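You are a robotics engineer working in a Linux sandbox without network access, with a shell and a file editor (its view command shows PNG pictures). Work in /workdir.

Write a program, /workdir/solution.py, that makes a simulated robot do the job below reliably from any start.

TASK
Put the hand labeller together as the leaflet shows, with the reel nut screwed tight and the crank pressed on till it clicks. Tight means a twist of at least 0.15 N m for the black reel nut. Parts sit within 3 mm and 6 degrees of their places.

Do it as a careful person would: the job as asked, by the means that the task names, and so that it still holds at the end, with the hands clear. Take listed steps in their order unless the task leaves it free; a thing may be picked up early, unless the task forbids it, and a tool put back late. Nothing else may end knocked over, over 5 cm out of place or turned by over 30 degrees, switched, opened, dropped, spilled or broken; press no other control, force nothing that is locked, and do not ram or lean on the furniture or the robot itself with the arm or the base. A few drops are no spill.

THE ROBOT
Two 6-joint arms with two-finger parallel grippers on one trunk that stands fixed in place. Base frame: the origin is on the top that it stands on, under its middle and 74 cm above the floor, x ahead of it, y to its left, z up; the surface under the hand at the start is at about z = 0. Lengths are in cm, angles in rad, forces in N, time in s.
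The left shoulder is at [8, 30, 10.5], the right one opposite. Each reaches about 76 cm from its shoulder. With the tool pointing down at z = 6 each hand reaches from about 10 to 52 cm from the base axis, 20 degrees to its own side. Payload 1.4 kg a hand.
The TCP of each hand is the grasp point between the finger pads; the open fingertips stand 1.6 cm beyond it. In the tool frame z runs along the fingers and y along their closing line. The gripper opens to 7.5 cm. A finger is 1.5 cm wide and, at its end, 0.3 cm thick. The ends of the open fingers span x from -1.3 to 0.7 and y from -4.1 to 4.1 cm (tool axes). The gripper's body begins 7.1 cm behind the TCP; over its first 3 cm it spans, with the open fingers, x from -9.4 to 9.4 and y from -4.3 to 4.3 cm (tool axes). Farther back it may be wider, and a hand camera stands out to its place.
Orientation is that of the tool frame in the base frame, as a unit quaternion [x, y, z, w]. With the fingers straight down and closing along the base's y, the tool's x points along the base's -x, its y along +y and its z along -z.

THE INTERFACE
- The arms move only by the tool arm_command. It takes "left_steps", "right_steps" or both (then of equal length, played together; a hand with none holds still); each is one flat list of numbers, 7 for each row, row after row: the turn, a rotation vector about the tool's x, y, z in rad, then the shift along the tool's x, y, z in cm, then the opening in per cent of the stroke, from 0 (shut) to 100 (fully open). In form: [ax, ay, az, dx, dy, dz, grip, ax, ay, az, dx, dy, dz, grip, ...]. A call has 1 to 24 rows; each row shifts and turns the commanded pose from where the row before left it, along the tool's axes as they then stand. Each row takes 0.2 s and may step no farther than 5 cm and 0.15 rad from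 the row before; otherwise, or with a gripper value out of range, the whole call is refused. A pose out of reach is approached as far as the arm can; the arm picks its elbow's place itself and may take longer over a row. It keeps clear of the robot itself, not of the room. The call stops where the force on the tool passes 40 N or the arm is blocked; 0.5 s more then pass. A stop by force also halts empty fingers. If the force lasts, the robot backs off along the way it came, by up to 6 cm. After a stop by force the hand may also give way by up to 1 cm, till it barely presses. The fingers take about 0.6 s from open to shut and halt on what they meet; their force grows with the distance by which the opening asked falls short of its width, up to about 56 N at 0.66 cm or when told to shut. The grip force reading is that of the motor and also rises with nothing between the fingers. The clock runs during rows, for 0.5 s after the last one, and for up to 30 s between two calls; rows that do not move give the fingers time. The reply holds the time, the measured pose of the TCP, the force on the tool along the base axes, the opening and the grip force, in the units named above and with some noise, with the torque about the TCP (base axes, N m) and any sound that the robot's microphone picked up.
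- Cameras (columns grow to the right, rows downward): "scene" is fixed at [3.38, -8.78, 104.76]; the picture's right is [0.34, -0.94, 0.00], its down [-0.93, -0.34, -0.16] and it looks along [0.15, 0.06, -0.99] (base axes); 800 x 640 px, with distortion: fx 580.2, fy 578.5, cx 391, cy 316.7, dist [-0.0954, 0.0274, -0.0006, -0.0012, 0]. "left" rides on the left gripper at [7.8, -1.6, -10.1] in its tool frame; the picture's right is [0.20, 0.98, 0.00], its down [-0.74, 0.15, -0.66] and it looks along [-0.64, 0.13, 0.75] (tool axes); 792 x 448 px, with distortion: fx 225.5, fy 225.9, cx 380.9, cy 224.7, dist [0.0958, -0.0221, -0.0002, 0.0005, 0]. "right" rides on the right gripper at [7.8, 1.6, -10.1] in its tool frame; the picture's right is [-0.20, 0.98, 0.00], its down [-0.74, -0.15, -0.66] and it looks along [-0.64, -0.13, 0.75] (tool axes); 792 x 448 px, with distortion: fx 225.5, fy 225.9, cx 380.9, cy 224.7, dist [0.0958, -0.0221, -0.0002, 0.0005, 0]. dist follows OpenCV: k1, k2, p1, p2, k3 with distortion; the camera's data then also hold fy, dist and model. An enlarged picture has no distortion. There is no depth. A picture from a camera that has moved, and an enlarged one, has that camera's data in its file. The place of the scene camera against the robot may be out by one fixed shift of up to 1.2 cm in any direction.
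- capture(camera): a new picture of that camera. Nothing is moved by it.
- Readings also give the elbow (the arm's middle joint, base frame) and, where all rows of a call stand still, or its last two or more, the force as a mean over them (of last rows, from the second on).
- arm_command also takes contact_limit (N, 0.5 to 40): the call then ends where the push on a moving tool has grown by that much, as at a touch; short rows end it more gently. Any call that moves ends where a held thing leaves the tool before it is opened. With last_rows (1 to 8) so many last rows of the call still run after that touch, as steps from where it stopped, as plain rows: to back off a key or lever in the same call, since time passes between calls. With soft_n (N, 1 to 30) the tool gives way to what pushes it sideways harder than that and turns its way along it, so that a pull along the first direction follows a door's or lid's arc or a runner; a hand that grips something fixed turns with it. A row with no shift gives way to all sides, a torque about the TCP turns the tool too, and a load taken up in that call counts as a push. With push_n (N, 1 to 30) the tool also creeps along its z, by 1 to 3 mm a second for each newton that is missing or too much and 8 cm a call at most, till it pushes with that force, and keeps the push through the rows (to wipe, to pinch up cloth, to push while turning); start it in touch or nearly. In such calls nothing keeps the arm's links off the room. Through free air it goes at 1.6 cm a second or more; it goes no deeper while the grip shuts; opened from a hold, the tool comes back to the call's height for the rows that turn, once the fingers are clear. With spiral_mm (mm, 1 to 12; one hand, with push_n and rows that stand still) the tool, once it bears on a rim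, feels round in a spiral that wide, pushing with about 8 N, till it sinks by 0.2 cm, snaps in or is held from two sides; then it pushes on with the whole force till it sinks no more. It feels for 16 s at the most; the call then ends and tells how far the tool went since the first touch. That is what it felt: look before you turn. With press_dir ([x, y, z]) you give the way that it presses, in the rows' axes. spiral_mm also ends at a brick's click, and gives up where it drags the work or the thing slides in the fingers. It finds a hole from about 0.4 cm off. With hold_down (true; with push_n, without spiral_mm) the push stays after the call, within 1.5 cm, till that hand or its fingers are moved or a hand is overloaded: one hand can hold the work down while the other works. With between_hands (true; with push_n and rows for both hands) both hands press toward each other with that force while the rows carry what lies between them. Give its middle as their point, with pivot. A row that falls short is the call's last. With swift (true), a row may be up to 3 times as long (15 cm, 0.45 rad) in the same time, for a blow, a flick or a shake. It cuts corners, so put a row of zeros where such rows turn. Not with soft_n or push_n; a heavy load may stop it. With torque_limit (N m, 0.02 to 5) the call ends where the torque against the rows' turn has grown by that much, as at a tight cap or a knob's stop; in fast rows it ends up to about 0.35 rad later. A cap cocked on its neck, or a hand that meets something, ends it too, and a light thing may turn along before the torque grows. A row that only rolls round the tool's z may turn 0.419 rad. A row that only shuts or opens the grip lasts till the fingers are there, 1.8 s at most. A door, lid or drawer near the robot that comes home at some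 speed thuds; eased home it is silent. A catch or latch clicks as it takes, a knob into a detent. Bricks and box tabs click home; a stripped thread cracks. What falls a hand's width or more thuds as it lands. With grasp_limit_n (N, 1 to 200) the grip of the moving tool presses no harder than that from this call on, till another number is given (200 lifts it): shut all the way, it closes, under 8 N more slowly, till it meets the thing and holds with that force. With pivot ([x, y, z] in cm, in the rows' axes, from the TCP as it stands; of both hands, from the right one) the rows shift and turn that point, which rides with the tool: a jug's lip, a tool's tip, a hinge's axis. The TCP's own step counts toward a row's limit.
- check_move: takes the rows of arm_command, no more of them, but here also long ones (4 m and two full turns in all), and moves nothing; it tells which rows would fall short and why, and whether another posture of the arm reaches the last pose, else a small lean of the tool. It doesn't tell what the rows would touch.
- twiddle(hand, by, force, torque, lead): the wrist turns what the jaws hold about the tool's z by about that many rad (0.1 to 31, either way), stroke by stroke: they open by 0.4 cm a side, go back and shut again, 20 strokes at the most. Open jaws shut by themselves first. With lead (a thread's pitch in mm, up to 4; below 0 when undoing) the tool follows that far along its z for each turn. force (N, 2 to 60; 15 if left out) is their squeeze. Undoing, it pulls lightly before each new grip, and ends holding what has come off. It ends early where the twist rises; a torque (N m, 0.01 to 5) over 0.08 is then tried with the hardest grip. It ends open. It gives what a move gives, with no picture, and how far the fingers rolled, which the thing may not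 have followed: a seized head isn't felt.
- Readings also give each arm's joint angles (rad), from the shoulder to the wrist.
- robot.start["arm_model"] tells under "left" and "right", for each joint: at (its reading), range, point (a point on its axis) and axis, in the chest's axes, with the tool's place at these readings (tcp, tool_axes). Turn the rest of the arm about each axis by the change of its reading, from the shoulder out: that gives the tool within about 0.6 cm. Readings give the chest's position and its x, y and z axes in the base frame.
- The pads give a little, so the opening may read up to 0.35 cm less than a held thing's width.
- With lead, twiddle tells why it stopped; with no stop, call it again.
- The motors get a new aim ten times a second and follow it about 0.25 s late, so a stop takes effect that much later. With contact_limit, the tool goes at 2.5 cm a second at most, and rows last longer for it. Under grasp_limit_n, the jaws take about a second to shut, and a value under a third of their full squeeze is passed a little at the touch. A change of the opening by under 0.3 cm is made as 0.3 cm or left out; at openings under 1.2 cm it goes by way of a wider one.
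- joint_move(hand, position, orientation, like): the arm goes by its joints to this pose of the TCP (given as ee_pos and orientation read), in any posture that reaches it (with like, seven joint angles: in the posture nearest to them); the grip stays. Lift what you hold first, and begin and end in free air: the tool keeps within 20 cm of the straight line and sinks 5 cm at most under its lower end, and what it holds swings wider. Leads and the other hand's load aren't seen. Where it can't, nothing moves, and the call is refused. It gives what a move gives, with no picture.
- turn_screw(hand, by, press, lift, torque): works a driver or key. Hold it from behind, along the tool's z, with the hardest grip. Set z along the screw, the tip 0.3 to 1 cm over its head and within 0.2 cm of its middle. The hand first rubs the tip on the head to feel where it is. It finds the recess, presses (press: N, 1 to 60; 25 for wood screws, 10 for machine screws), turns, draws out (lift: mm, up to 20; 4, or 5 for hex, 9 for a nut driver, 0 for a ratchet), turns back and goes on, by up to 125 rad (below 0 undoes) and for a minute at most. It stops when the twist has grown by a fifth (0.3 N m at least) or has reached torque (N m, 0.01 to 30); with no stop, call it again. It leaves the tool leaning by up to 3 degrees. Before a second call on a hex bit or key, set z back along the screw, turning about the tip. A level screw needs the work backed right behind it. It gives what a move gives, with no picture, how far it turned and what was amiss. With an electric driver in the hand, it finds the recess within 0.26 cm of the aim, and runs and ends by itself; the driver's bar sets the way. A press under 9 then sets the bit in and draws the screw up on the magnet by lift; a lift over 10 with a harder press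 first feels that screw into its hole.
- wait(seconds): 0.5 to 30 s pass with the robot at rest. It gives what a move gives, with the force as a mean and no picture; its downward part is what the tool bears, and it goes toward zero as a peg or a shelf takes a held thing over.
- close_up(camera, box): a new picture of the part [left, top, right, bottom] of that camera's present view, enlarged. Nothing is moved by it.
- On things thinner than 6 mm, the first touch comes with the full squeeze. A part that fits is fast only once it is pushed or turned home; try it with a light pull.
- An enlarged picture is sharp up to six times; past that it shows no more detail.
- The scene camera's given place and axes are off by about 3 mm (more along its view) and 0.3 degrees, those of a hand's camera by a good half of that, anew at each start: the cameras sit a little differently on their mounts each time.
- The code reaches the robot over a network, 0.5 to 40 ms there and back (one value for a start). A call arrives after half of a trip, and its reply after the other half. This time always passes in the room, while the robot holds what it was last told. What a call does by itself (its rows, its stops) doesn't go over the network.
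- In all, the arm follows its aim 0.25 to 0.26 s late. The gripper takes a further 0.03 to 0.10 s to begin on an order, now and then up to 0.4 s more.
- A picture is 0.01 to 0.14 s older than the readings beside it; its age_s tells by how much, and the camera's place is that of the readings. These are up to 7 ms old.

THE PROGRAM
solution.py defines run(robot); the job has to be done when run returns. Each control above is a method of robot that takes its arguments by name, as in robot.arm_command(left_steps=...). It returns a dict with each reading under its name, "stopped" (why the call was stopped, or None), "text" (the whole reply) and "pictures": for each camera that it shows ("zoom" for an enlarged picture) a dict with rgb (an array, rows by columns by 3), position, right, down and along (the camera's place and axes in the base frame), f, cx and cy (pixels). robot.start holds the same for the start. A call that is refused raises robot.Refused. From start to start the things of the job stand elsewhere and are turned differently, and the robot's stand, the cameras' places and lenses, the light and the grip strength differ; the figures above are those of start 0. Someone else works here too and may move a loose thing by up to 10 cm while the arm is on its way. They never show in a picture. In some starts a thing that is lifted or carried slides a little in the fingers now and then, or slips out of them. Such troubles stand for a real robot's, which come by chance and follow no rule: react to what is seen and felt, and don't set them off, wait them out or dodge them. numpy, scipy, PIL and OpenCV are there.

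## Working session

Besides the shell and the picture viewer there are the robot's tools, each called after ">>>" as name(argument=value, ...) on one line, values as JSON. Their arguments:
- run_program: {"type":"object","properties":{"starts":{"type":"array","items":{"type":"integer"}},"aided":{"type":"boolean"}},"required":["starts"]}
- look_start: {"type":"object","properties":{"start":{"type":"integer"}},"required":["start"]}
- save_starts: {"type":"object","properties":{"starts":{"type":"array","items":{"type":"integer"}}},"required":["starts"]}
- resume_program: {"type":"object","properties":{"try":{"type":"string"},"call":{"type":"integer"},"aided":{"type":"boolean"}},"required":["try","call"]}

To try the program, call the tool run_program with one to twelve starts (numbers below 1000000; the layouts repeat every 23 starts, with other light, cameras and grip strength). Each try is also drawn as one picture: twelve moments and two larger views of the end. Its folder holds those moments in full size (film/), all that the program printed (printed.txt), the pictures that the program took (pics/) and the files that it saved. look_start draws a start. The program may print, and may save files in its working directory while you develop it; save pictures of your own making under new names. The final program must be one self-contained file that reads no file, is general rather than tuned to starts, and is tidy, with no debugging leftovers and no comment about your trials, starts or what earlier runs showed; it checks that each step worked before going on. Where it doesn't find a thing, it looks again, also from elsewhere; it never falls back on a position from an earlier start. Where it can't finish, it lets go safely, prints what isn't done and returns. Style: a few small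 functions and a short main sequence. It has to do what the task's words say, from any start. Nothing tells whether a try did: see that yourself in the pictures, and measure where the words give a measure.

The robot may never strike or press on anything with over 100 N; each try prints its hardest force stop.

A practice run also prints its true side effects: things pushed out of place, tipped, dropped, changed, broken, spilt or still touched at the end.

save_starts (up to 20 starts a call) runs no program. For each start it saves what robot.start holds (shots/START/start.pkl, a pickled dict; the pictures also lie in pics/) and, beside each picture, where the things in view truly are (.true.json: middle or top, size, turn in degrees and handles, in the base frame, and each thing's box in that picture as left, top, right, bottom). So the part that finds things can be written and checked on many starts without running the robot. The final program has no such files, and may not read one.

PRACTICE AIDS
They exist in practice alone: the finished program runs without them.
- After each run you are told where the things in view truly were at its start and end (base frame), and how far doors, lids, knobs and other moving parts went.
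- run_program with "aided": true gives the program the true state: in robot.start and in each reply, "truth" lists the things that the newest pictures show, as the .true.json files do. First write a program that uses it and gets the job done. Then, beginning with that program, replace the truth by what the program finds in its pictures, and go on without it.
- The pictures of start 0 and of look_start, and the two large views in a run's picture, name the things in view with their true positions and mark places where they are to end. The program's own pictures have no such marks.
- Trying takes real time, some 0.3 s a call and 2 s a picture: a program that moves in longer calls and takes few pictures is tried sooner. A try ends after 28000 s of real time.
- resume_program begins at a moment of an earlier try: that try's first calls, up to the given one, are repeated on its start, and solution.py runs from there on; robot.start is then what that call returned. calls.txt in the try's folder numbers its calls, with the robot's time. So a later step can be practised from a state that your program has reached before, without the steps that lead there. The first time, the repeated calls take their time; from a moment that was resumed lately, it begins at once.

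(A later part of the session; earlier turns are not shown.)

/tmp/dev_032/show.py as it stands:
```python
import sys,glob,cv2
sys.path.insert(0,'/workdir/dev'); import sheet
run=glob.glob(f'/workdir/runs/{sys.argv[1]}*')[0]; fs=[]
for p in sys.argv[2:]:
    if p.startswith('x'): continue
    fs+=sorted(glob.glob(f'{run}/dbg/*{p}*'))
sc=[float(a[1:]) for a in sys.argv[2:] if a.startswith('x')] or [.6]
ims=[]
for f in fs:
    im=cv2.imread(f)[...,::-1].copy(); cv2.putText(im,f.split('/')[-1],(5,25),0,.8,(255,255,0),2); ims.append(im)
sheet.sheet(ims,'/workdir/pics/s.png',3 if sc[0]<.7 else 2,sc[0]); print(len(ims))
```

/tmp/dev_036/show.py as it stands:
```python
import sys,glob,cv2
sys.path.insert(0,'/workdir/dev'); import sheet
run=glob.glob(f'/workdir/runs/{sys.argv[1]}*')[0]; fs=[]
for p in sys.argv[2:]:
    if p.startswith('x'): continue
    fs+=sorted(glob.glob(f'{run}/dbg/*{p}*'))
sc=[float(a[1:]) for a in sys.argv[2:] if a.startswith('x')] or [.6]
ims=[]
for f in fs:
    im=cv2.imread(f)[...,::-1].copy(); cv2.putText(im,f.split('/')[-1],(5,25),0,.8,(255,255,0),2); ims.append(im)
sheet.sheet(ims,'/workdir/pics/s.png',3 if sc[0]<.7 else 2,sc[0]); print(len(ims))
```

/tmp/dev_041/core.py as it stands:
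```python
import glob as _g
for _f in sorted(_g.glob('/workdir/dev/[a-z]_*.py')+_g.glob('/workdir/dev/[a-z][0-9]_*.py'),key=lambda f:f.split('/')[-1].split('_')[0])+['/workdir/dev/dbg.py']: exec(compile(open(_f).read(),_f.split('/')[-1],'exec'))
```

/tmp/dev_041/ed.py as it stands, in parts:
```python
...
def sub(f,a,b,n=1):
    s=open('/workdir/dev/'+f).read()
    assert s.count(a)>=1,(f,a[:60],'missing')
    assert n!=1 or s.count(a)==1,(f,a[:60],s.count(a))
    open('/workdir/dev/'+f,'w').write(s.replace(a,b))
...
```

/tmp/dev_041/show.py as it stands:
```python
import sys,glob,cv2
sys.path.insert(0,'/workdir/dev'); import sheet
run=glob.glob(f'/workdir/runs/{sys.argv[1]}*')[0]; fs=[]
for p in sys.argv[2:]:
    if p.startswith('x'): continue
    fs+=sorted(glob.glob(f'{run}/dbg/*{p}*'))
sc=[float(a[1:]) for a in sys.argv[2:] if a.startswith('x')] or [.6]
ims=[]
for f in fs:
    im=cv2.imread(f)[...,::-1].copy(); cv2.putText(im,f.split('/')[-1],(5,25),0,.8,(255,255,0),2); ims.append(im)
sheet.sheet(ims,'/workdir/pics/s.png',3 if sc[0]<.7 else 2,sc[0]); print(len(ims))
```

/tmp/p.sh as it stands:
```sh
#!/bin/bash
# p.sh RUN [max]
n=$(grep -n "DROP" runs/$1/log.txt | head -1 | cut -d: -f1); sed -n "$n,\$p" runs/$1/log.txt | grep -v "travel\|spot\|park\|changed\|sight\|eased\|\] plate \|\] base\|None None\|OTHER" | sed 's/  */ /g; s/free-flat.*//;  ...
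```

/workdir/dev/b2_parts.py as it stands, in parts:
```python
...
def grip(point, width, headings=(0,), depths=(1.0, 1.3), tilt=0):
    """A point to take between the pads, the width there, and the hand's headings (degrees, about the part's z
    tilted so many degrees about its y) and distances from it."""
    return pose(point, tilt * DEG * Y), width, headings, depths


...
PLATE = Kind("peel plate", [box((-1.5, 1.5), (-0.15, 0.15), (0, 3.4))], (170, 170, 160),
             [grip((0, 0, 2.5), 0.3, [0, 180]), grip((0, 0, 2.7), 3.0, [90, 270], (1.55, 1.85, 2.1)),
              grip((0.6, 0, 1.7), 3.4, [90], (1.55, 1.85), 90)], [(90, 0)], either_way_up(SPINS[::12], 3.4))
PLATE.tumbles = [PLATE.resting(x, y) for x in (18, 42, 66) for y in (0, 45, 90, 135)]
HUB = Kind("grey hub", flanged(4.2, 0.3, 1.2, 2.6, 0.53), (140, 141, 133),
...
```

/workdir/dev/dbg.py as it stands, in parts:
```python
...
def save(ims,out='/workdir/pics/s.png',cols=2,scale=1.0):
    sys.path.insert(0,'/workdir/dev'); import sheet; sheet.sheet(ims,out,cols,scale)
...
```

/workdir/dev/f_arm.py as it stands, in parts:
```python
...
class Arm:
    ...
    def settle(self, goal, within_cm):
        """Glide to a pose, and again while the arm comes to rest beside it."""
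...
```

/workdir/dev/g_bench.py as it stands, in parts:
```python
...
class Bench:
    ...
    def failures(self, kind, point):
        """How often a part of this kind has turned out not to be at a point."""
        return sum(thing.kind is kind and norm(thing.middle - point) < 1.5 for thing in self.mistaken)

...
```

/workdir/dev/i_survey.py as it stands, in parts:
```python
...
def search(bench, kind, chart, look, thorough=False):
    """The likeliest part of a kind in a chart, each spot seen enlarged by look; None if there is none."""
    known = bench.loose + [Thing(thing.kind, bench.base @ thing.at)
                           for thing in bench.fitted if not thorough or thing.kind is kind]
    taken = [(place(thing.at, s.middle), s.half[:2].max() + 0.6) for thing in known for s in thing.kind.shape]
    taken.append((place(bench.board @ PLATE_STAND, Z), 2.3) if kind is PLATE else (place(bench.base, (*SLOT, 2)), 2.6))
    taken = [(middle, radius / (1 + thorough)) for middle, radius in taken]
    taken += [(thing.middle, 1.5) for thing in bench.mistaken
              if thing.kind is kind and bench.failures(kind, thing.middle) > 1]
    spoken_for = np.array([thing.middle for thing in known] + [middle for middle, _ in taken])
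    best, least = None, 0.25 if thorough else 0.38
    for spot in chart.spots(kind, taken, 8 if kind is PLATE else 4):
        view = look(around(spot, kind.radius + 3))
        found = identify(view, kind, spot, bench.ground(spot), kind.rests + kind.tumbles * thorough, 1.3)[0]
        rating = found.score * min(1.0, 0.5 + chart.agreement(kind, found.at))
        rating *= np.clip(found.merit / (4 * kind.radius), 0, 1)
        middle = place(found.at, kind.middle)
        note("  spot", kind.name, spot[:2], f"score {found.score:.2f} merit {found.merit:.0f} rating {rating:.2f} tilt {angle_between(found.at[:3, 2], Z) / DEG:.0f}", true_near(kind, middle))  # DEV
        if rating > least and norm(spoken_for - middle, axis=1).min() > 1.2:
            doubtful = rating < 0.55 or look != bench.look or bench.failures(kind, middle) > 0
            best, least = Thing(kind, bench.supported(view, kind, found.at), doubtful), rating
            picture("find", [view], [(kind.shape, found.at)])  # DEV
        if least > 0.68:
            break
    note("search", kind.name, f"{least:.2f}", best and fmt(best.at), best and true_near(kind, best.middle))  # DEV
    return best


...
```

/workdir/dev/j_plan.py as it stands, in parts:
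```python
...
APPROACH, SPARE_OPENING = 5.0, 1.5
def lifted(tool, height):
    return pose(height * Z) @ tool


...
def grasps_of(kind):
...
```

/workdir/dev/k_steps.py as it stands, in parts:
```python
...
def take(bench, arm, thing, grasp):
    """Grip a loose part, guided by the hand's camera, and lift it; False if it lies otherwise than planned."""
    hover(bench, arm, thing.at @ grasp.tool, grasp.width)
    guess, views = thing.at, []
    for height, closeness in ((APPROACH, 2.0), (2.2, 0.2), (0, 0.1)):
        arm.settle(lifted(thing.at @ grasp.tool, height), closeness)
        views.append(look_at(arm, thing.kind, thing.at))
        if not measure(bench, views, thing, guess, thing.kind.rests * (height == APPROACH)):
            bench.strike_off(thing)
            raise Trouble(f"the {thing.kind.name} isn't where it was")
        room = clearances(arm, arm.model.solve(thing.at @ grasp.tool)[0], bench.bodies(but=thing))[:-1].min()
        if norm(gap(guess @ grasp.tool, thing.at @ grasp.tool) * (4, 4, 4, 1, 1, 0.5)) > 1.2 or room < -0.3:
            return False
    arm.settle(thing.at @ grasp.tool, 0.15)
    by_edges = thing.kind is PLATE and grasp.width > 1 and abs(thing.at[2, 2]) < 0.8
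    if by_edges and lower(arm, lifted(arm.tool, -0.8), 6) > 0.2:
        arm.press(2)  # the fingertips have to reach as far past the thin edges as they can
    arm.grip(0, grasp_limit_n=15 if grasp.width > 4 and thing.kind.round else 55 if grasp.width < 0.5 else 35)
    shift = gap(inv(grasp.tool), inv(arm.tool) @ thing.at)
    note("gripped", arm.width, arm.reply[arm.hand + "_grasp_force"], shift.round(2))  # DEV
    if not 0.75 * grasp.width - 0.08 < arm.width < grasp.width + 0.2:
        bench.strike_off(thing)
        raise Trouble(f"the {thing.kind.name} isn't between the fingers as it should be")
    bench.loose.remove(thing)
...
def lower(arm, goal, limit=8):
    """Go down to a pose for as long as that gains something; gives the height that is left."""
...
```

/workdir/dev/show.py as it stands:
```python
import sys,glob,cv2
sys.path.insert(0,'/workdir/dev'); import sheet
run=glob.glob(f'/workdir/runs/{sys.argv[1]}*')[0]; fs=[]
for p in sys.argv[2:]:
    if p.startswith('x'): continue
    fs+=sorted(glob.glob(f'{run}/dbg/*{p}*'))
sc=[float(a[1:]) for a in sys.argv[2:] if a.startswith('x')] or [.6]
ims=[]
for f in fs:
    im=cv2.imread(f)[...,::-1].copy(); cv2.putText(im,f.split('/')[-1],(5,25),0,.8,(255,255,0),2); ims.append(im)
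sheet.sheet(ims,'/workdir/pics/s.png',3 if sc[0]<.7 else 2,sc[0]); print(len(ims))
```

```bash
cd /workdir; ls runs/047_start3 runs/047_start3/film | head -40; ls runs/047_start3/dbg | wc -l; python3 - <<'E'
from PIL import Image
import glob
ims=[]
for r in ('047_start3','047_start22','047_start14'):
    f=sorted(glob.glob(f'runs/{r}/dbg/*measure*'))
    print(r,len(f),f[:3])
E
```

```text
runs/047_start3:
calls.txt
ck
dbg
film
film.png
log.txt
pics
printed.txt
raw.txt
solution.py

runs/047_start3/film:
00_0s.png
01_53s.png
02_105s.png
03_213s.png
04_337s.png
05_526s.png
06_729s.png
07_899s.png
08_1113s.png
09_1537s.png
10_1896s.png
11_2288s.png
213
047_start3 80 ['runs/047_start3/dbg/0054_measure0.jpg', 'runs/047_start3/dbg/0065_measure0.jpg', 'runs/047_start3/dbg/0067_measure0.jpg']
047_start22 65 ['runs/047_start22/dbg/0061_measure0.jpg', 'runs/047_start22/dbg/0063_measure0.jpg', 'runs/047_start22/dbg/0065_measure0.jpg']
047_start14 66 ['runs/047_start14/dbg/0055_measure0.jpg', 'runs/047_start14/dbg/0058_measure0.jpg', 'runs/047_start14/dbg/0061_measure0.jpg']
```

```bash
cd /workdir; ls runs/047_start3/dbg | tr '\n' ' ' | cut -c1-900; echo; ls runs/047_start22/dbg | tr '\n' ' ' | cut -c1-1200; python3 - <<'E'
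from PIL import Image
import glob
ims=[]
for r in ('047_start3','047_start22','047_start14'):
    im=Image.open(sorted(glob.glob(f'runs/{r}/film/*'))[-1]).convert('RGB'); print(im.size); ims.append(im)
w=sum(i.size[0] for i in ims); h=ims[0].size[1]
o=Image.new('RGB',(w,h)); x=0
for i in ims: o.paste(i,(x,0)); x+=i.size[0]
o.save('pics/s.png')
E
```

```text
0003_board0.jpg 0012_base0.jpg 0014_base0.jpg 0017_base0.jpg 0019_base0.jpg 0026_base0.jpg 0028_base0.jpg 0030_base0.jpg 0032_base0.jpg 0035_find0.jpg 0036_find0.jpg 0037_find0.jpg 0038_find0.jpg 0040_find0.jpg 0041_find0.jpg 0042_find0.jpg 0046_find0.jpg 0050_find0.jpg 0051_find0.jpg 0052_plate0.jpg 0054_measure0.jpg 0063_find0.jpg 0065_measure0.jpg 0067_measure0.jpg 0070_measure0.jpg 0073_load0.jpg 0076_base0.jpg 0076_base1.jpg 0076_load0.jpg 0079_base0.jpg 0079_base1.jpg 0079_load0.jpg 0085_pin0.jpg 0088_measure0.jpg 0090_measure0.jpg 0092_measure0.jpg 0095_load0.jpg 0098_base0.jpg 0098_base1.jpg 0098_load0.jpg 0101_base0.jpg 0101_base1.jpg 0101_load0.jpg 0107_pin0.jpg 0112_measure0.jpg 0115_measure0.jpg 0117_measure0.jpg 0120_load0.jpg 0123_base0.jpg 0123_base1.jpg 0123_load0.jpg 0126_base0.jpg 0126_base1.jpg 0126_load0.jpg 0132_pin0.jpg 0134_measure0.jpg 0136_measure0.jpg 0138_measu

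0003_board0.jpg 0012_base0.jpg 0015_base0.jpg 0017_base0.jpg 0019_base0.jpg 0026_base0.jpg 0029_base0.jpg 0031_base0.jpg 0033_base0.jpg 0037_find0.jpg 0038_find0.jpg 0039_find0.jpg 0040_find0.jpg 0042_find0.jpg 0043_find0.jpg 0044_find0.jpg 0048_find0.jpg 0052_find0.jpg 0054_find0.jpg 0055_plate0.jpg 0061_measure0.jpg 0063_measure0.jpg 0065_measure0.jpg 0068_measure0.jpg 0071_load0.jpg 0074_base0.jpg 0074_base1.jpg 0074_load0.jpg 0077_base0.jpg 0077_base1.jpg 0077_load0.jpg 0082_pin0.jpg 0085_measure0.jpg 0087_measure0.jpg 0089_measure0.jpg 0092_load0.jpg 0095_base0.jpg 0095_base1.jpg 0095_load0.jpg 0098_base0.jpg 0098_base1.jpg 0098_load0.jpg 0103_pin0.jpg 0106_measure0.jpg 0108_measure0.jpg 0111_measure0.jpg 0114_load0.jpg 0117_base0.jpg 0117_base1.jpg 0117_load0.jpg 0120_base0.jpg 0120_base1.jpg 0120_load0.jpg 0131_base0.jpg 0131_base1.jpg 0131_load0.jpg 0142_base0.jpg 0142_base1.jpg 0142_load0.jpg 0150_pin0.jpg 0152_measure0.jpg 0154_measure0.jpg 0159_measure0.jpg 0163_load0.jpg 0175_plate0.jpg 0185_plate0.jpg 0196_plate0.jpg 0207_plate0.jpg 0221_measure0.jpg 0226_measure0.jpg 0272_plate0.jpg 0283_find0.jpg 0292_measure0.jpg 0294_measure0.jpg 0297_measure0.jpg 0307_plate0.jpg 0
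(640, 400)
(640, 400)
(640, 400)
```

View /workdir/pics/s.png

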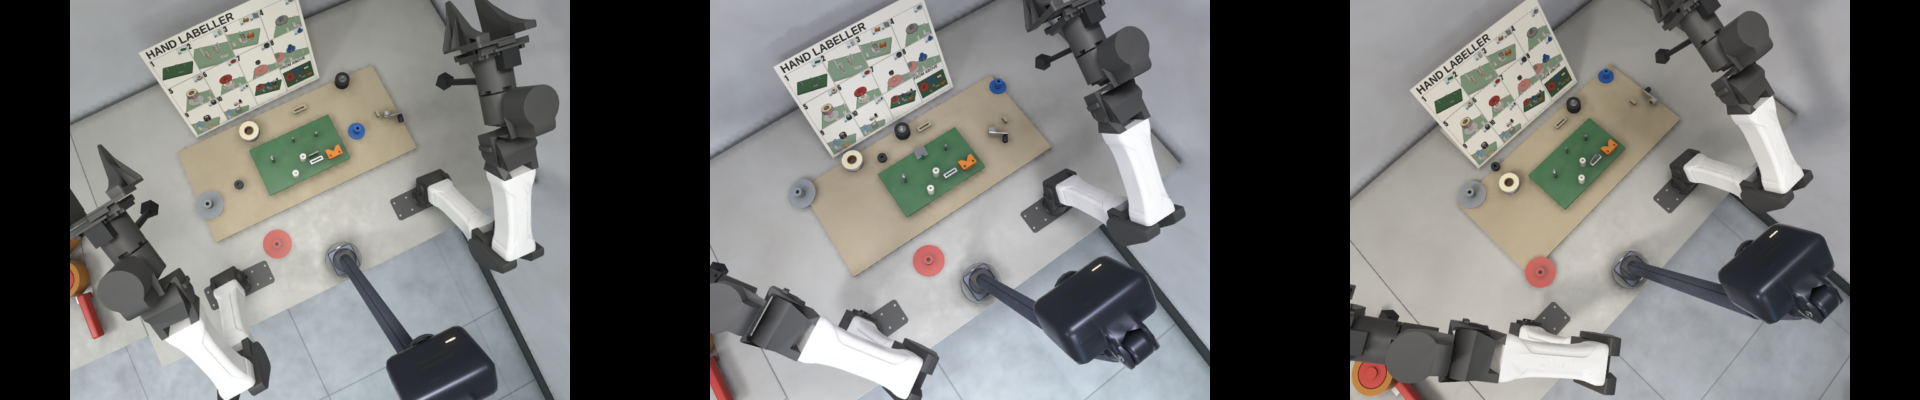

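```bash
cd /workdir; bash /tmp/p.sh 047_start22 60 | cut -c1-150; echo; bash /tmp/p.sh 047_start14 400 | grep -v "^\[[0-9]*\] m " | cut -c1-130 | head -70
```

```text
[164] DROP [39.5 -9.7 13.9]
[165] TROUBLE dropped the
[221] m 0.28 0.27 sunk 0.18 [29.09 -10.71 4. ] 
[221] m 0.17 0.26 [29.13 -11.13 3.8 ] 
[221] m 0.16 0.37 [29.17 -11.14 3.91] 
[221] m 0.36 0.33 [29.18 -11.02 4.05] 
[226] m 0.37 0.20 sunk 0.09 [46.31 -13.25 2.5 ] 
[226] m 0.39 0.27 [45.36 -13.96 2.51] 
[226] m 0.39 0.24 [45.36 -13.82 2.51] 
[226] m 0.30 0.31 [45.96 -13.68 2.31] 
[289] search 0.60 [41.23 -7.68 0.92] [21.2 -18.1 -89.5] 
[289] plan cost 3.5 right lean 0 grip 3.0 seat tilt 25
[292] m 0.21 0.54 [40.67 -7.97 2.55] 
[292] m 0.30 0.48 [40.12 -7.33 2.61] 
[294] m 0.05 0.34 [40.59 -7.95 2.55] 
[297] m 0.05 0.17 [40.5 -7.93 2.54] 
[297] TROUBLE the isn't where it was
[353] m 0.20 0.24 sunk 0.18 [28.97 -10.75 4. ] 
[353] m 0.21 0.18 sunk 0.16 [29.36 -11.2 4. ] 
[353] m 0.16 0.25 sunk 0.09 [29.12 -10.93 3.81] 
[353] m 0.26 0.26 [27.35 -11.16 2.46] 
[358] m 0.17 0.19 [45.35 -12.68 2.5 ] 
[358] m 0.03 0.14 sunk 0.07 [45.48 -12.15 2.36] 
[358] m 0.19 0.20 [46.11 -12.52 0.96] 
[358] m 0.12 0.13 [45.48 -12.19 2.5 ] 
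[391] search 0.44 [27.63 7.73 2.47] [83.3 -60.7 -70.1] 
[396] m 0.08 0.16 [26.1 7.47 0.98] 
[396] m 0.17 0.21 [27.61 6.73 2.5 ] 
[396] m 0.19 0.22 [27.37 6.75 2.5 ] 
[396] m 0.06 0.26 [27.15 6.32 2.58] 
[431] search 0.57 [40.9 -6.51 1.71] [55.8 18.9 -73.5] 
[431] plan cost 26.1 left lean 52 grip 0.3 seat tilt 25
[434] m 0.16 0.64 [40.32 -7.9 2.99] 
[434] m 0.20 0.39 [42.26 -10.24 2.51] 
[439] m 0.09 0.14 [40.28 -7.93 2.93] 
[439] TROUBLE the isn't where it was
[494] m 0.21 0.22 [28.6 -11.26 4. ] 
[494] m 0.12 0.28 [28.18 -11.12 3.94] 
[494] m 0.20 0.19 [28.6 -11.2 4. ] 
[494] m 0.22 0.23 [28.61 -11.26 4. ] 
[500] m 0.16 0.18 sunk 0.09 [45.92 -12.84 2.5 ] 
[500] m 0.25 0.35 [46.54 -12.62 2.73] 
[500] m 0.09 0.47 [46.57 -12.93 2.7 ] 
[500] m 0.29 0.20 [46.69 -13.01 0.99] 
[563] search 0.51 [19.79 -33.97 1.5 ] [75.5 58.7 -58.4] 
[568] m 0.14 0.46 [19.88 -35.8 1.5 ] 
[568] m 0.36 0.46 [19.41 -35.49 2.23] 
[568] m 0.07 0.31 [19.69 -35.6 1.5 ] 
[568] m 0.36 0.44 [19.24 -35.8 1.76] 
[589] search 0.50 [28.73 -15.57 4. ] [22.6 -41.6 -84.2] 
[596] m 0.09 0.25 [27.72 -15.69 5.42] 
[596] m 0.19 0.13 [29.33 -15.51 2.47] 
[596] m 0.13 0.22 sunk 0.39 [28.08 -16.52 3.37] 
[596] m 0.12 0.11 [29.06 -15.24 2.45] 
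[617] search 0.55 [27.83 -13.86 4.72] [75.9 28.2 -38.9] 
[624] m 0.11 0.17 [27.13 -15.51 2.45] 
[624] m 0.11 0.08 [26.99 -16.65 4.05] 
[624] m 0.10 0.10 [26.99 -16.65 4.04] 
[624] m 0.34 0.07 [27.17 -16.95 2.45] 
[629] m 0.13 0.17 sunk 0.18 [28.97 -10.73 4. ] 

[135] DROP [38. -15.9 14.4]
[136] TROUBLE dropped the
[154] search 0.67 [37.61 -15.78 2.4 ] [70.8 -68.2 -68.8] 
[192] plan cost 20.1 right lean 70 grip 3.0 HALT [22.8 4.8 0.95] [41.8 100.8 100.8] tilt 20
[202] down 6 True [0 0 0 -0.03 -0.02 0.57]
[203] down 6 True [0 -0.01 0 -0.03 -0.04 0.56]
[205] gripped 2.9 31.5 [0 0 0 -0.14 0.08 -0.33]
[207] load plain 0.80 0.81 w 2.9 [0 0.02 0 0 0.01 -0.01] 
[208] DROP [30.8 -5.3 13.2]
[209] TROUBLE dropped the
[227] search 0.61 [18.59 -1.21 1.05] [74.9 61.6 58.9] 
[229] plan cost 7.5 left lean 52 grip 3.0 seat tilt 37
[241] TROUBLE the arm doesn't get there
[312] plan cost 19.2 left lean 82 grip 3.0 HALT [12. -7.7 0.15] [0 127.3 127.3] tilt 8
[323] down 6 True [0 0 0 -0.01 0.12 0.31]
[324] down 6 True [0 0 0 0 0.12 0.31]
[326] gripped 2.92 30.5 [0.01 0 -0.01 -0.15 -0.3 -0.55]
[328] load plain 0.73 0.85 w 2.92 [0.01 0.01 0.02 -0.06 -0.09 0.11] 
[330] load plain 0.76 0.77 w 2.92 [0.01 0 0 0.04 -0.03 -0.04] 
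[331] aside 0.0 [12. -7.7 0.15] [0 127.3 127.3]
[332] down 6 True [0.01 0 0 -0.03 -0.05 0.02]
[338] plan cost 8.3 left lean 52 grip 3.0 seat tilt 38
[347] down 6 True [0 0 0 0.01 0.09 0.44]
[348] down 6 True [0 0 0 0.03 0.04 0.42]
[350] gripped 0.0 14.8 [0 0 0 -0.15 -0.03 -0.26]
[350] TROUBLE the isn't between the fingers as it should be
[361] search 0.71 [11.75 -7.69 0.22] [-3.6 121.8 130.4] 
[512] plan cost 19.2 right lean 94 grip 3.0 HALT [10.8 -7.8 0.15] [84.9 35.2 35.2] tilt 4
[523] down 6 True [0 0 0 -0.05 -0.15 0.42]
[524] down 6 True [0 0 0 -0.07 -0.15 0.43]
[526] gripped 2.9 30.9 [0 0 0 -0.17 -0.31 -0.34]
[528] load plain 0.76 0.76 w 2.9 [0 0.01 -0.01 0.06 -0.02 0.03] 
[532] load plain 0.65 0.65 w 2.9 [0.01 0 0 0.03 -0.02 0.1 ] 
[534] aside -0.0 [13.2 -10.2 0.15] [-84.9 -35.2 35.2]
[535] down 6 False [0 0 0 0.05 0.2 -0.07]
[538] plan cost 8.4 right lean 59 grip 3.0 seat tilt 31
[549] down 6 True [0 0.01 0 -0.12 0.04 0.62]
[550] down 6 True [0 0.01 0 -0.01 0.09 0.62]
[552] gripped 2.88 30.9 [0 -0.01 0 0.15 -0.17 -0.15]
[553] TROUBLE the slipped out of the fingers
[572] search 0.59 [10.74 -7.09 0.46] [87.7 39.6 45.7] 
[619] plan cost 19.1 right lean 94 grip 3.0 HALT [12. -10.3 0.15] [90 0 0.] tilt 9
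[632] down 6 True [0 0 0 0.02 -0.09 0.41]
[633] down 6 True [0 0 0 0.01 -0.08 0.41]
[635] gripped 2.92 30.9 [0 0 0 -0.07 0.11 -0.35]
[637] load plain 0.77 0.80 w 2.92 [0 0 0.04 0.14 0.1 0.06] 
[639] load plain 0.52 0.52 w 2.92 [-0.01 -0.01 0.01 0.07 0.03 0.19] 
[640] aside -0.0 [12. -13.7 0.15] [-90 0 -0.]
[641] down 6 False [0 0 0 -0.09 0.02 -0.18]
[727] plan cost 19.1 right lean 94 grip 3.0 HALT [16.7 -12. 0.15] [69.3 -69.3 -69.3] tilt 4
[737] down 6 True [0 0 0 -0.01 0.07 0.4 ]
[738] down 6 True [0 0 0 -0.01 0.07 0.39]
[740] gripped 2.9 30.4 [0 0 0 0.01 -0.23 -0.38]
[742] load plain 0.68 0.69 w 2.9 [0.01 0.01 -0.01 0.11 -0.01 0.03] 
[744] load plain 0.70 0.67 w 2.9 [-0.02 -0.02 -0.02 0.04 -0.07 0.22] 
[745] aside -0.0 [13.3 -12. 0.15] [-69.3 69.3 -69.3]
[746] down 6 True [0 0 0 -0.02 0.02 -0.1 ]
[749] plan cost 8.3 right lean 52 grip 3.0 seat tilt 38
[762] down 6 False [0 0 0 0 0 0.8]
[765] gripped 0.0 0.0 [0 -0.01 0 -0.08 -0.24 0.12]
[765] TROUBLE the isn't between the fingers as it should be
[784] search 0.68 [13.01 -11.85 0.4 ] [74.1 69.1 70 ] 
[881] plan cost 19.4 right lean 94 grip 3.0 HALT [13.2 -7.2 0.15] [41.8 -100.8 -100.8] tilt 3
[891] down 6 True [0 0 0 0.03 0.06 0.44]
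[892] down 6 True [0 0 0 -0.02 0.04 0.46]
[894] gripped 2.9 31.0 [0 -0.01 0 0.03 -0.19 -0.44]
[896] load plain 0.70 0.77 w 2.9 [0 0.01 0.02 -0.17 -0.04 0.13] 
[901] load plain 0.68 0.71 w 2.9 [-0.01 0.01 0.01 -0.12 -0.02 0.07] 
[903] aside -0.0 [10.8 -4.8 0.15] [84.9 35.2 35.2]
[904] down 6 True [0 0 0 0.05 -0.01 0.13]
```

```bash
cd /workdir; python3 dev/show.py 047_start22 0283_find 0292_measure 0294_measure 0297_measure 0434_measure 0439_measure x.5; grep -n "^\[29[0-9] \|^\[43[0-9] " runs/047_start22/log.txt | cut -c1-220 | head -20
```

```text
6
289:[290 t345 r596] travel right 0 [0.61 0.28 1.63 0.87 0.21 0.59]
290:[292 t349 r601] measure peel plate flat 0.21 free 0.54 seen 71 sunk 0.00 [40.67 -7.97  2.55] free-flat [-0.04 -0.23 -0.08  0.61 -0.94 -1.4 ] 
291:[292 t349 r603] measure peel plate flat 0.30 free 0.48 seen 93 sunk 0.00 [40.12 -7.33  2.61] free-flat [ 0.07  0.08 -0.01 -0.15  0.    0.03] 
292:[294 t352 r607] measure peel plate flat 0.05 free 0.34 seen 81 sunk 0.00 [40.59 -7.95  2.55] free-flat [-0.05 -0.23 -0.08  0.66 -0.16 -1.41] 
293:[297 t355 r613] measure peel plate flat 0.05 free 0.17 seen 102 sunk 0.00 [40.5  -7.93  2.54] free-flat [-0.04 -0.21 -0.03  0.4  -0.83 -1.43] 
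294:[297 t355 r613] TROUBLE the peel plate isn't where it was
438:[430 t505 r902]   spot peel plate [ 22.75 -29.25] score 0.34 merit 2 rating 0.07 tilt 93 
439:[431 t505 r906]   spot peel plate [25.5  17.75] score 0.07 merit -3 rating 0.00 tilt 17 
440:[431 t505 r906] search peel plate 0.57 [40.9  -6.51  1.71] [ 55.8  18.9 -73.5] 
441:[431 t505 r919] plan peel plate cost 26.1 left lean 52 grip 0.3 seat tilt 25
442:[431 t505 r919] travel left 0 [-1.02  0.87  0.79  1.21 -0.34  0.64]
443:[434 t528 r929] measure peel plate flat 0.16 free 0.64 seen 67 sunk 0.00 [40.32 -7.9   2.99] free-flat [ 0.85 -0.35  0.01  0.11  1.32 -0.39] 
444:[434 t528 r931] measure peel plate flat 0.20 free 0.39 seen 71 sunk 0.00 [ 42.26 -10.24   2.51] free-flat [-0.   -0.28 -0.01 -0.25  0.23  1.53] 
445:[439 t533 r938] measure peel plate flat 0.09 free 0.14 seen 65 sunk 0.00 [40.28 -7.93  2.93] free-flat [ 0.78 -0.35 -0.02  0.46  1.14 -0.54] 
446:[439 t533 r938] TROUBLE the peel plate isn't where it was
```

View /workdir/pics/s.png

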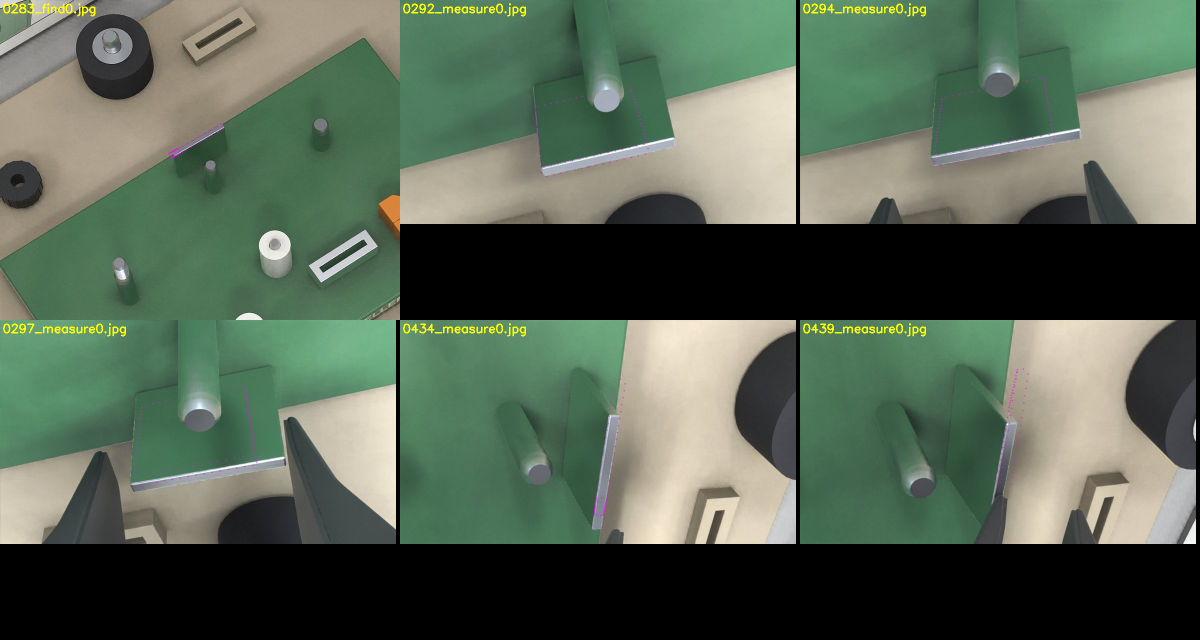

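```bash
cd /workdir; cat dev/e_finding.py | sed -n 85,148p; cat dev/ed.py; cat dev/build.py
```

```text
    def cells(self, points):
        cells = (self.view.on_level(self.view.project(points), self.LEVEL) - self.GRID[0, 0])[:, :2] / self.CELL
        return tuple(np.clip(cells.round().astype(int), 0, np.array(self.shown.shape) - 1).T)

    def shows(self, point):
        return self.shown[self.cells(around(point, 1.5))].all()

    def agreement(self, kind, at):
        """How well the colours within the outline of a part's first solid match the part."""
        solid = kind.shape[0]
        return self.like(kind, self.cells(place(at, solid.middle + 0.7 * (solid.points - solid.middle)))).mean()


def identify(view, kind, spot, ground, rests, reach):
    """Fits of a part, resting in each of these ways, that show its first solid within reach of spot; the best first."""
    fits = []
    for rest in rests:
        upright = kind.round and abs(rest[2, 2]) > 0.99
        poses = SPINS[:1 if upright else None] @ rest
        middles = place(poses, kind.shape[0].middle[None])[:, 0]
        poses[:, :3, 3] += view.on_level(view.project(spot), ground + middles[0, 2]) - middles
        slid = sorted((slide(view, kind.shape, at, reach) for at in poses), key=lambda pair: -pair[0])[:4]
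        fits.append(best_fit([view], kind.shape, [at for _, at in slid], spread(0.2, 0.45),
                             (0.7, 0.4, 0.25, 0.15, 0.12), jitters=14 if upright else 2))
    return ranked(fits, 0.15)


def ranked(fits, share):
    """Fits in the order of their merit, that of the first counting more by this share."""
    return sorted(fits, key=lambda f: -f.merit - share * abs(f.merit) * (f is fits[0]))


def unspun(kind, at, like):
    """A round part's pose, turned about its own axis to be most like another."""
    turn = inv(at) @ like
    return at @ spin(Z, kind.round * np.arctan2(turn[1, 0] - turn[0, 1], turn[0, 0] + turn[1, 1]))


def laid_flat(kind, at, ground):
    """The pose nearest to at in which a part rests on a level surface."""
    ups = np.array([(rest @ twin)[2, :3] for rest in kind.rests + [np.eye(4)] for twin in kind.twins]) @ at[:3, :3].T
    up = ups[ups[:, 2].argmax()]
    flat = spin(unit(np.cross(up, Z)), angle_between(up, Z)) @ at
    flat[:2, 3] += (place(at, kind.middle) - place(flat, kind.middle))[:2]
    flat[2, 3] += ground - place(flat, kind.points)[:, 2].min()
    return flat


def track(views, kind, at, cov, drift=0.05):
    """Fit a part in one view after the other, whose places may drift by so many cm; the score is that of the last."""
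    for view in views:
        doubt = np.clip(np.trace(cov[3:, 3:]) ** 0.5 + kind.radius * np.trace(cov[:3, :3]) ** 0.5 / 3, 0.25, 1.2)
        reach = min(doubt, 0.8 * np.ptp(kind.points, axis=0).min())
        jitters = int(18 * doubt ** 2 / reach)
        found = best_fit([view], kind.shape, [at], cov, np.geomspace(reach, 0.07, 4), jitters=jitters)
        at = found.at = unspun(kind, found.at, at)
        cov = found.cov + spread(4 * DEG * drift, drift * np.array([1, 1, 0.5]))
    return found


def likelier(plain, free):
    """The fit with the tighter prior, unless the other is clearly better."""
    return plain if plain.merit > free.merit - 0.06 * free.length else free
import sys
def sub(f,a,b,n=1):
    s=open('/workdir/dev/'+f).read()
    assert s.count(a)>=1,(f,a[:60],'missing')
    assert n!=1 or s.count(a)==1,(f,a[:60],s.count(a))
    open('/workdir/dev/'+f,'w').write(s.replace(a,b))
def func(f,name,new):
    """replace a top-level def (or method when name has leading spaces)"""
    import re
    s=open('/workdir/dev/'+f).read(); ind=len(name)-len(name.lstrip())
    m=re.search(r'^'+' '*ind+r'(def|class) '+name.strip()+r'\b',s,re.M); assert m,(f,name)
    e=re.search(r'\n+(?=^ {0,%d}\S)'%ind,s[m.end():],re.M)
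    end=m.end()+e.start() if e else len(s.rstrip('\n'))
    new=new.strip('\n')
    if new: s=s[:m.start()]+new+s[end:]
    else: s=s[:m.start()].rstrip('\n')+s[end:]
    open('/workdir/dev/'+f,'w').write(s)
import glob,sys,re
fs=sorted(glob.glob('/workdir/dev/[a-z]_*.py')+glob.glob('/workdir/dev/[a-z][0-9]_*.py'),key=lambda f:f.split('/')[-1].split('_')[0])
src=''.join(open(f).read() for f in fs)
if sys.argv[1]=='dev': src+='\n\n'+open('/workdir/dev/dbg.py').read()+''.join(a+'\n' for a in sys.argv[2:])
else: src=''.join(l for l in src.splitlines(True) if not l.rstrip().endswith('# DEV'))
open('/workdir/solution.py','w').write(src); compile(src,'solution.py','exec'); print(len(src.splitlines()),'lines')
```

```bash
cd /workdir; cp -r dev dev_047; python3 - <<'E'
exec(open('dev/ed.py').read())
sub('b2_parts.py',"grip((0, 0, 2.7), 3.0, [90, 270], (1.55, 1.85, 2.1))","grip((0, 0, 2.1), 3.0, [90, 270], (1.55, 1.85, 2.1))")
sub('b2_parts.py',"grip((0.6, 0, 1.7), 3.4, [90], (1.55, 1.85), 90)","grip((0.2, 0, 1.7), 3.4, [90], (1.55, 1.85), 90)")
sub('b2_parts.py',"for x in (18, 42, 66) for y in (0, 45, 90, 135)]","for x in (0, 20, 42, 66) for y in (0, 45, 90, 135) if x or y % 90 == 0]")
sub('k_steps.py',"""    guess, views = thing.at, []
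    for height, closeness in ((APPROACH, 2.0), (2.2, 0.2), (0, 0.1)):""","""    guess, views = thing.at, []
    by_edges = thing.kind is PLATE and grasp.width > 1 and abs(thing.at[2, 2]) < 0.8
    for height, closeness in ((APPROACH, 2.0), (2.2, 0.2), (0.4 * by_edges, 0.1)):""")
sub('k_steps.py',"""    arm.settle(thing.at @ grasp.tool, 0.15)
    by_edges = thing.kind is PLATE and grasp.width > 1 and abs(thing.at[2, 2]) < 0.8
    if by_edges and lower(arm, lifted(arm.tool, -0.8), 6) > 0.2:""","""    arm.settle(lifted(thing.at @ grasp.tool, 0.4 * by_edges), 0.15)
    if by_edges and lower(arm, lifted(arm.tool, -1.2), 6) > 0.2:""")
sub('i_survey.py',"bench.failures(kind, middle) > 0","any(thing.kind is kind for thing in bench.mistaken)")
E
python3 - <<'E'
exec(open('/workdir/dev/core.py').read())
for g in grasps_of(PLATE):
    pass
import collections
print(collections.Counter((g.width) for g in grasps_of(PLATE)), len(PLATE.tumbles))
E
python3 dev/build.py dev "DROP=2; ONLY_DROP=['plate']; DO=['roller','nest','plate']"
```

```text
Counter({3.0: 150, 0.3: 100, 3.4: 50}) 14
2104 lines
```

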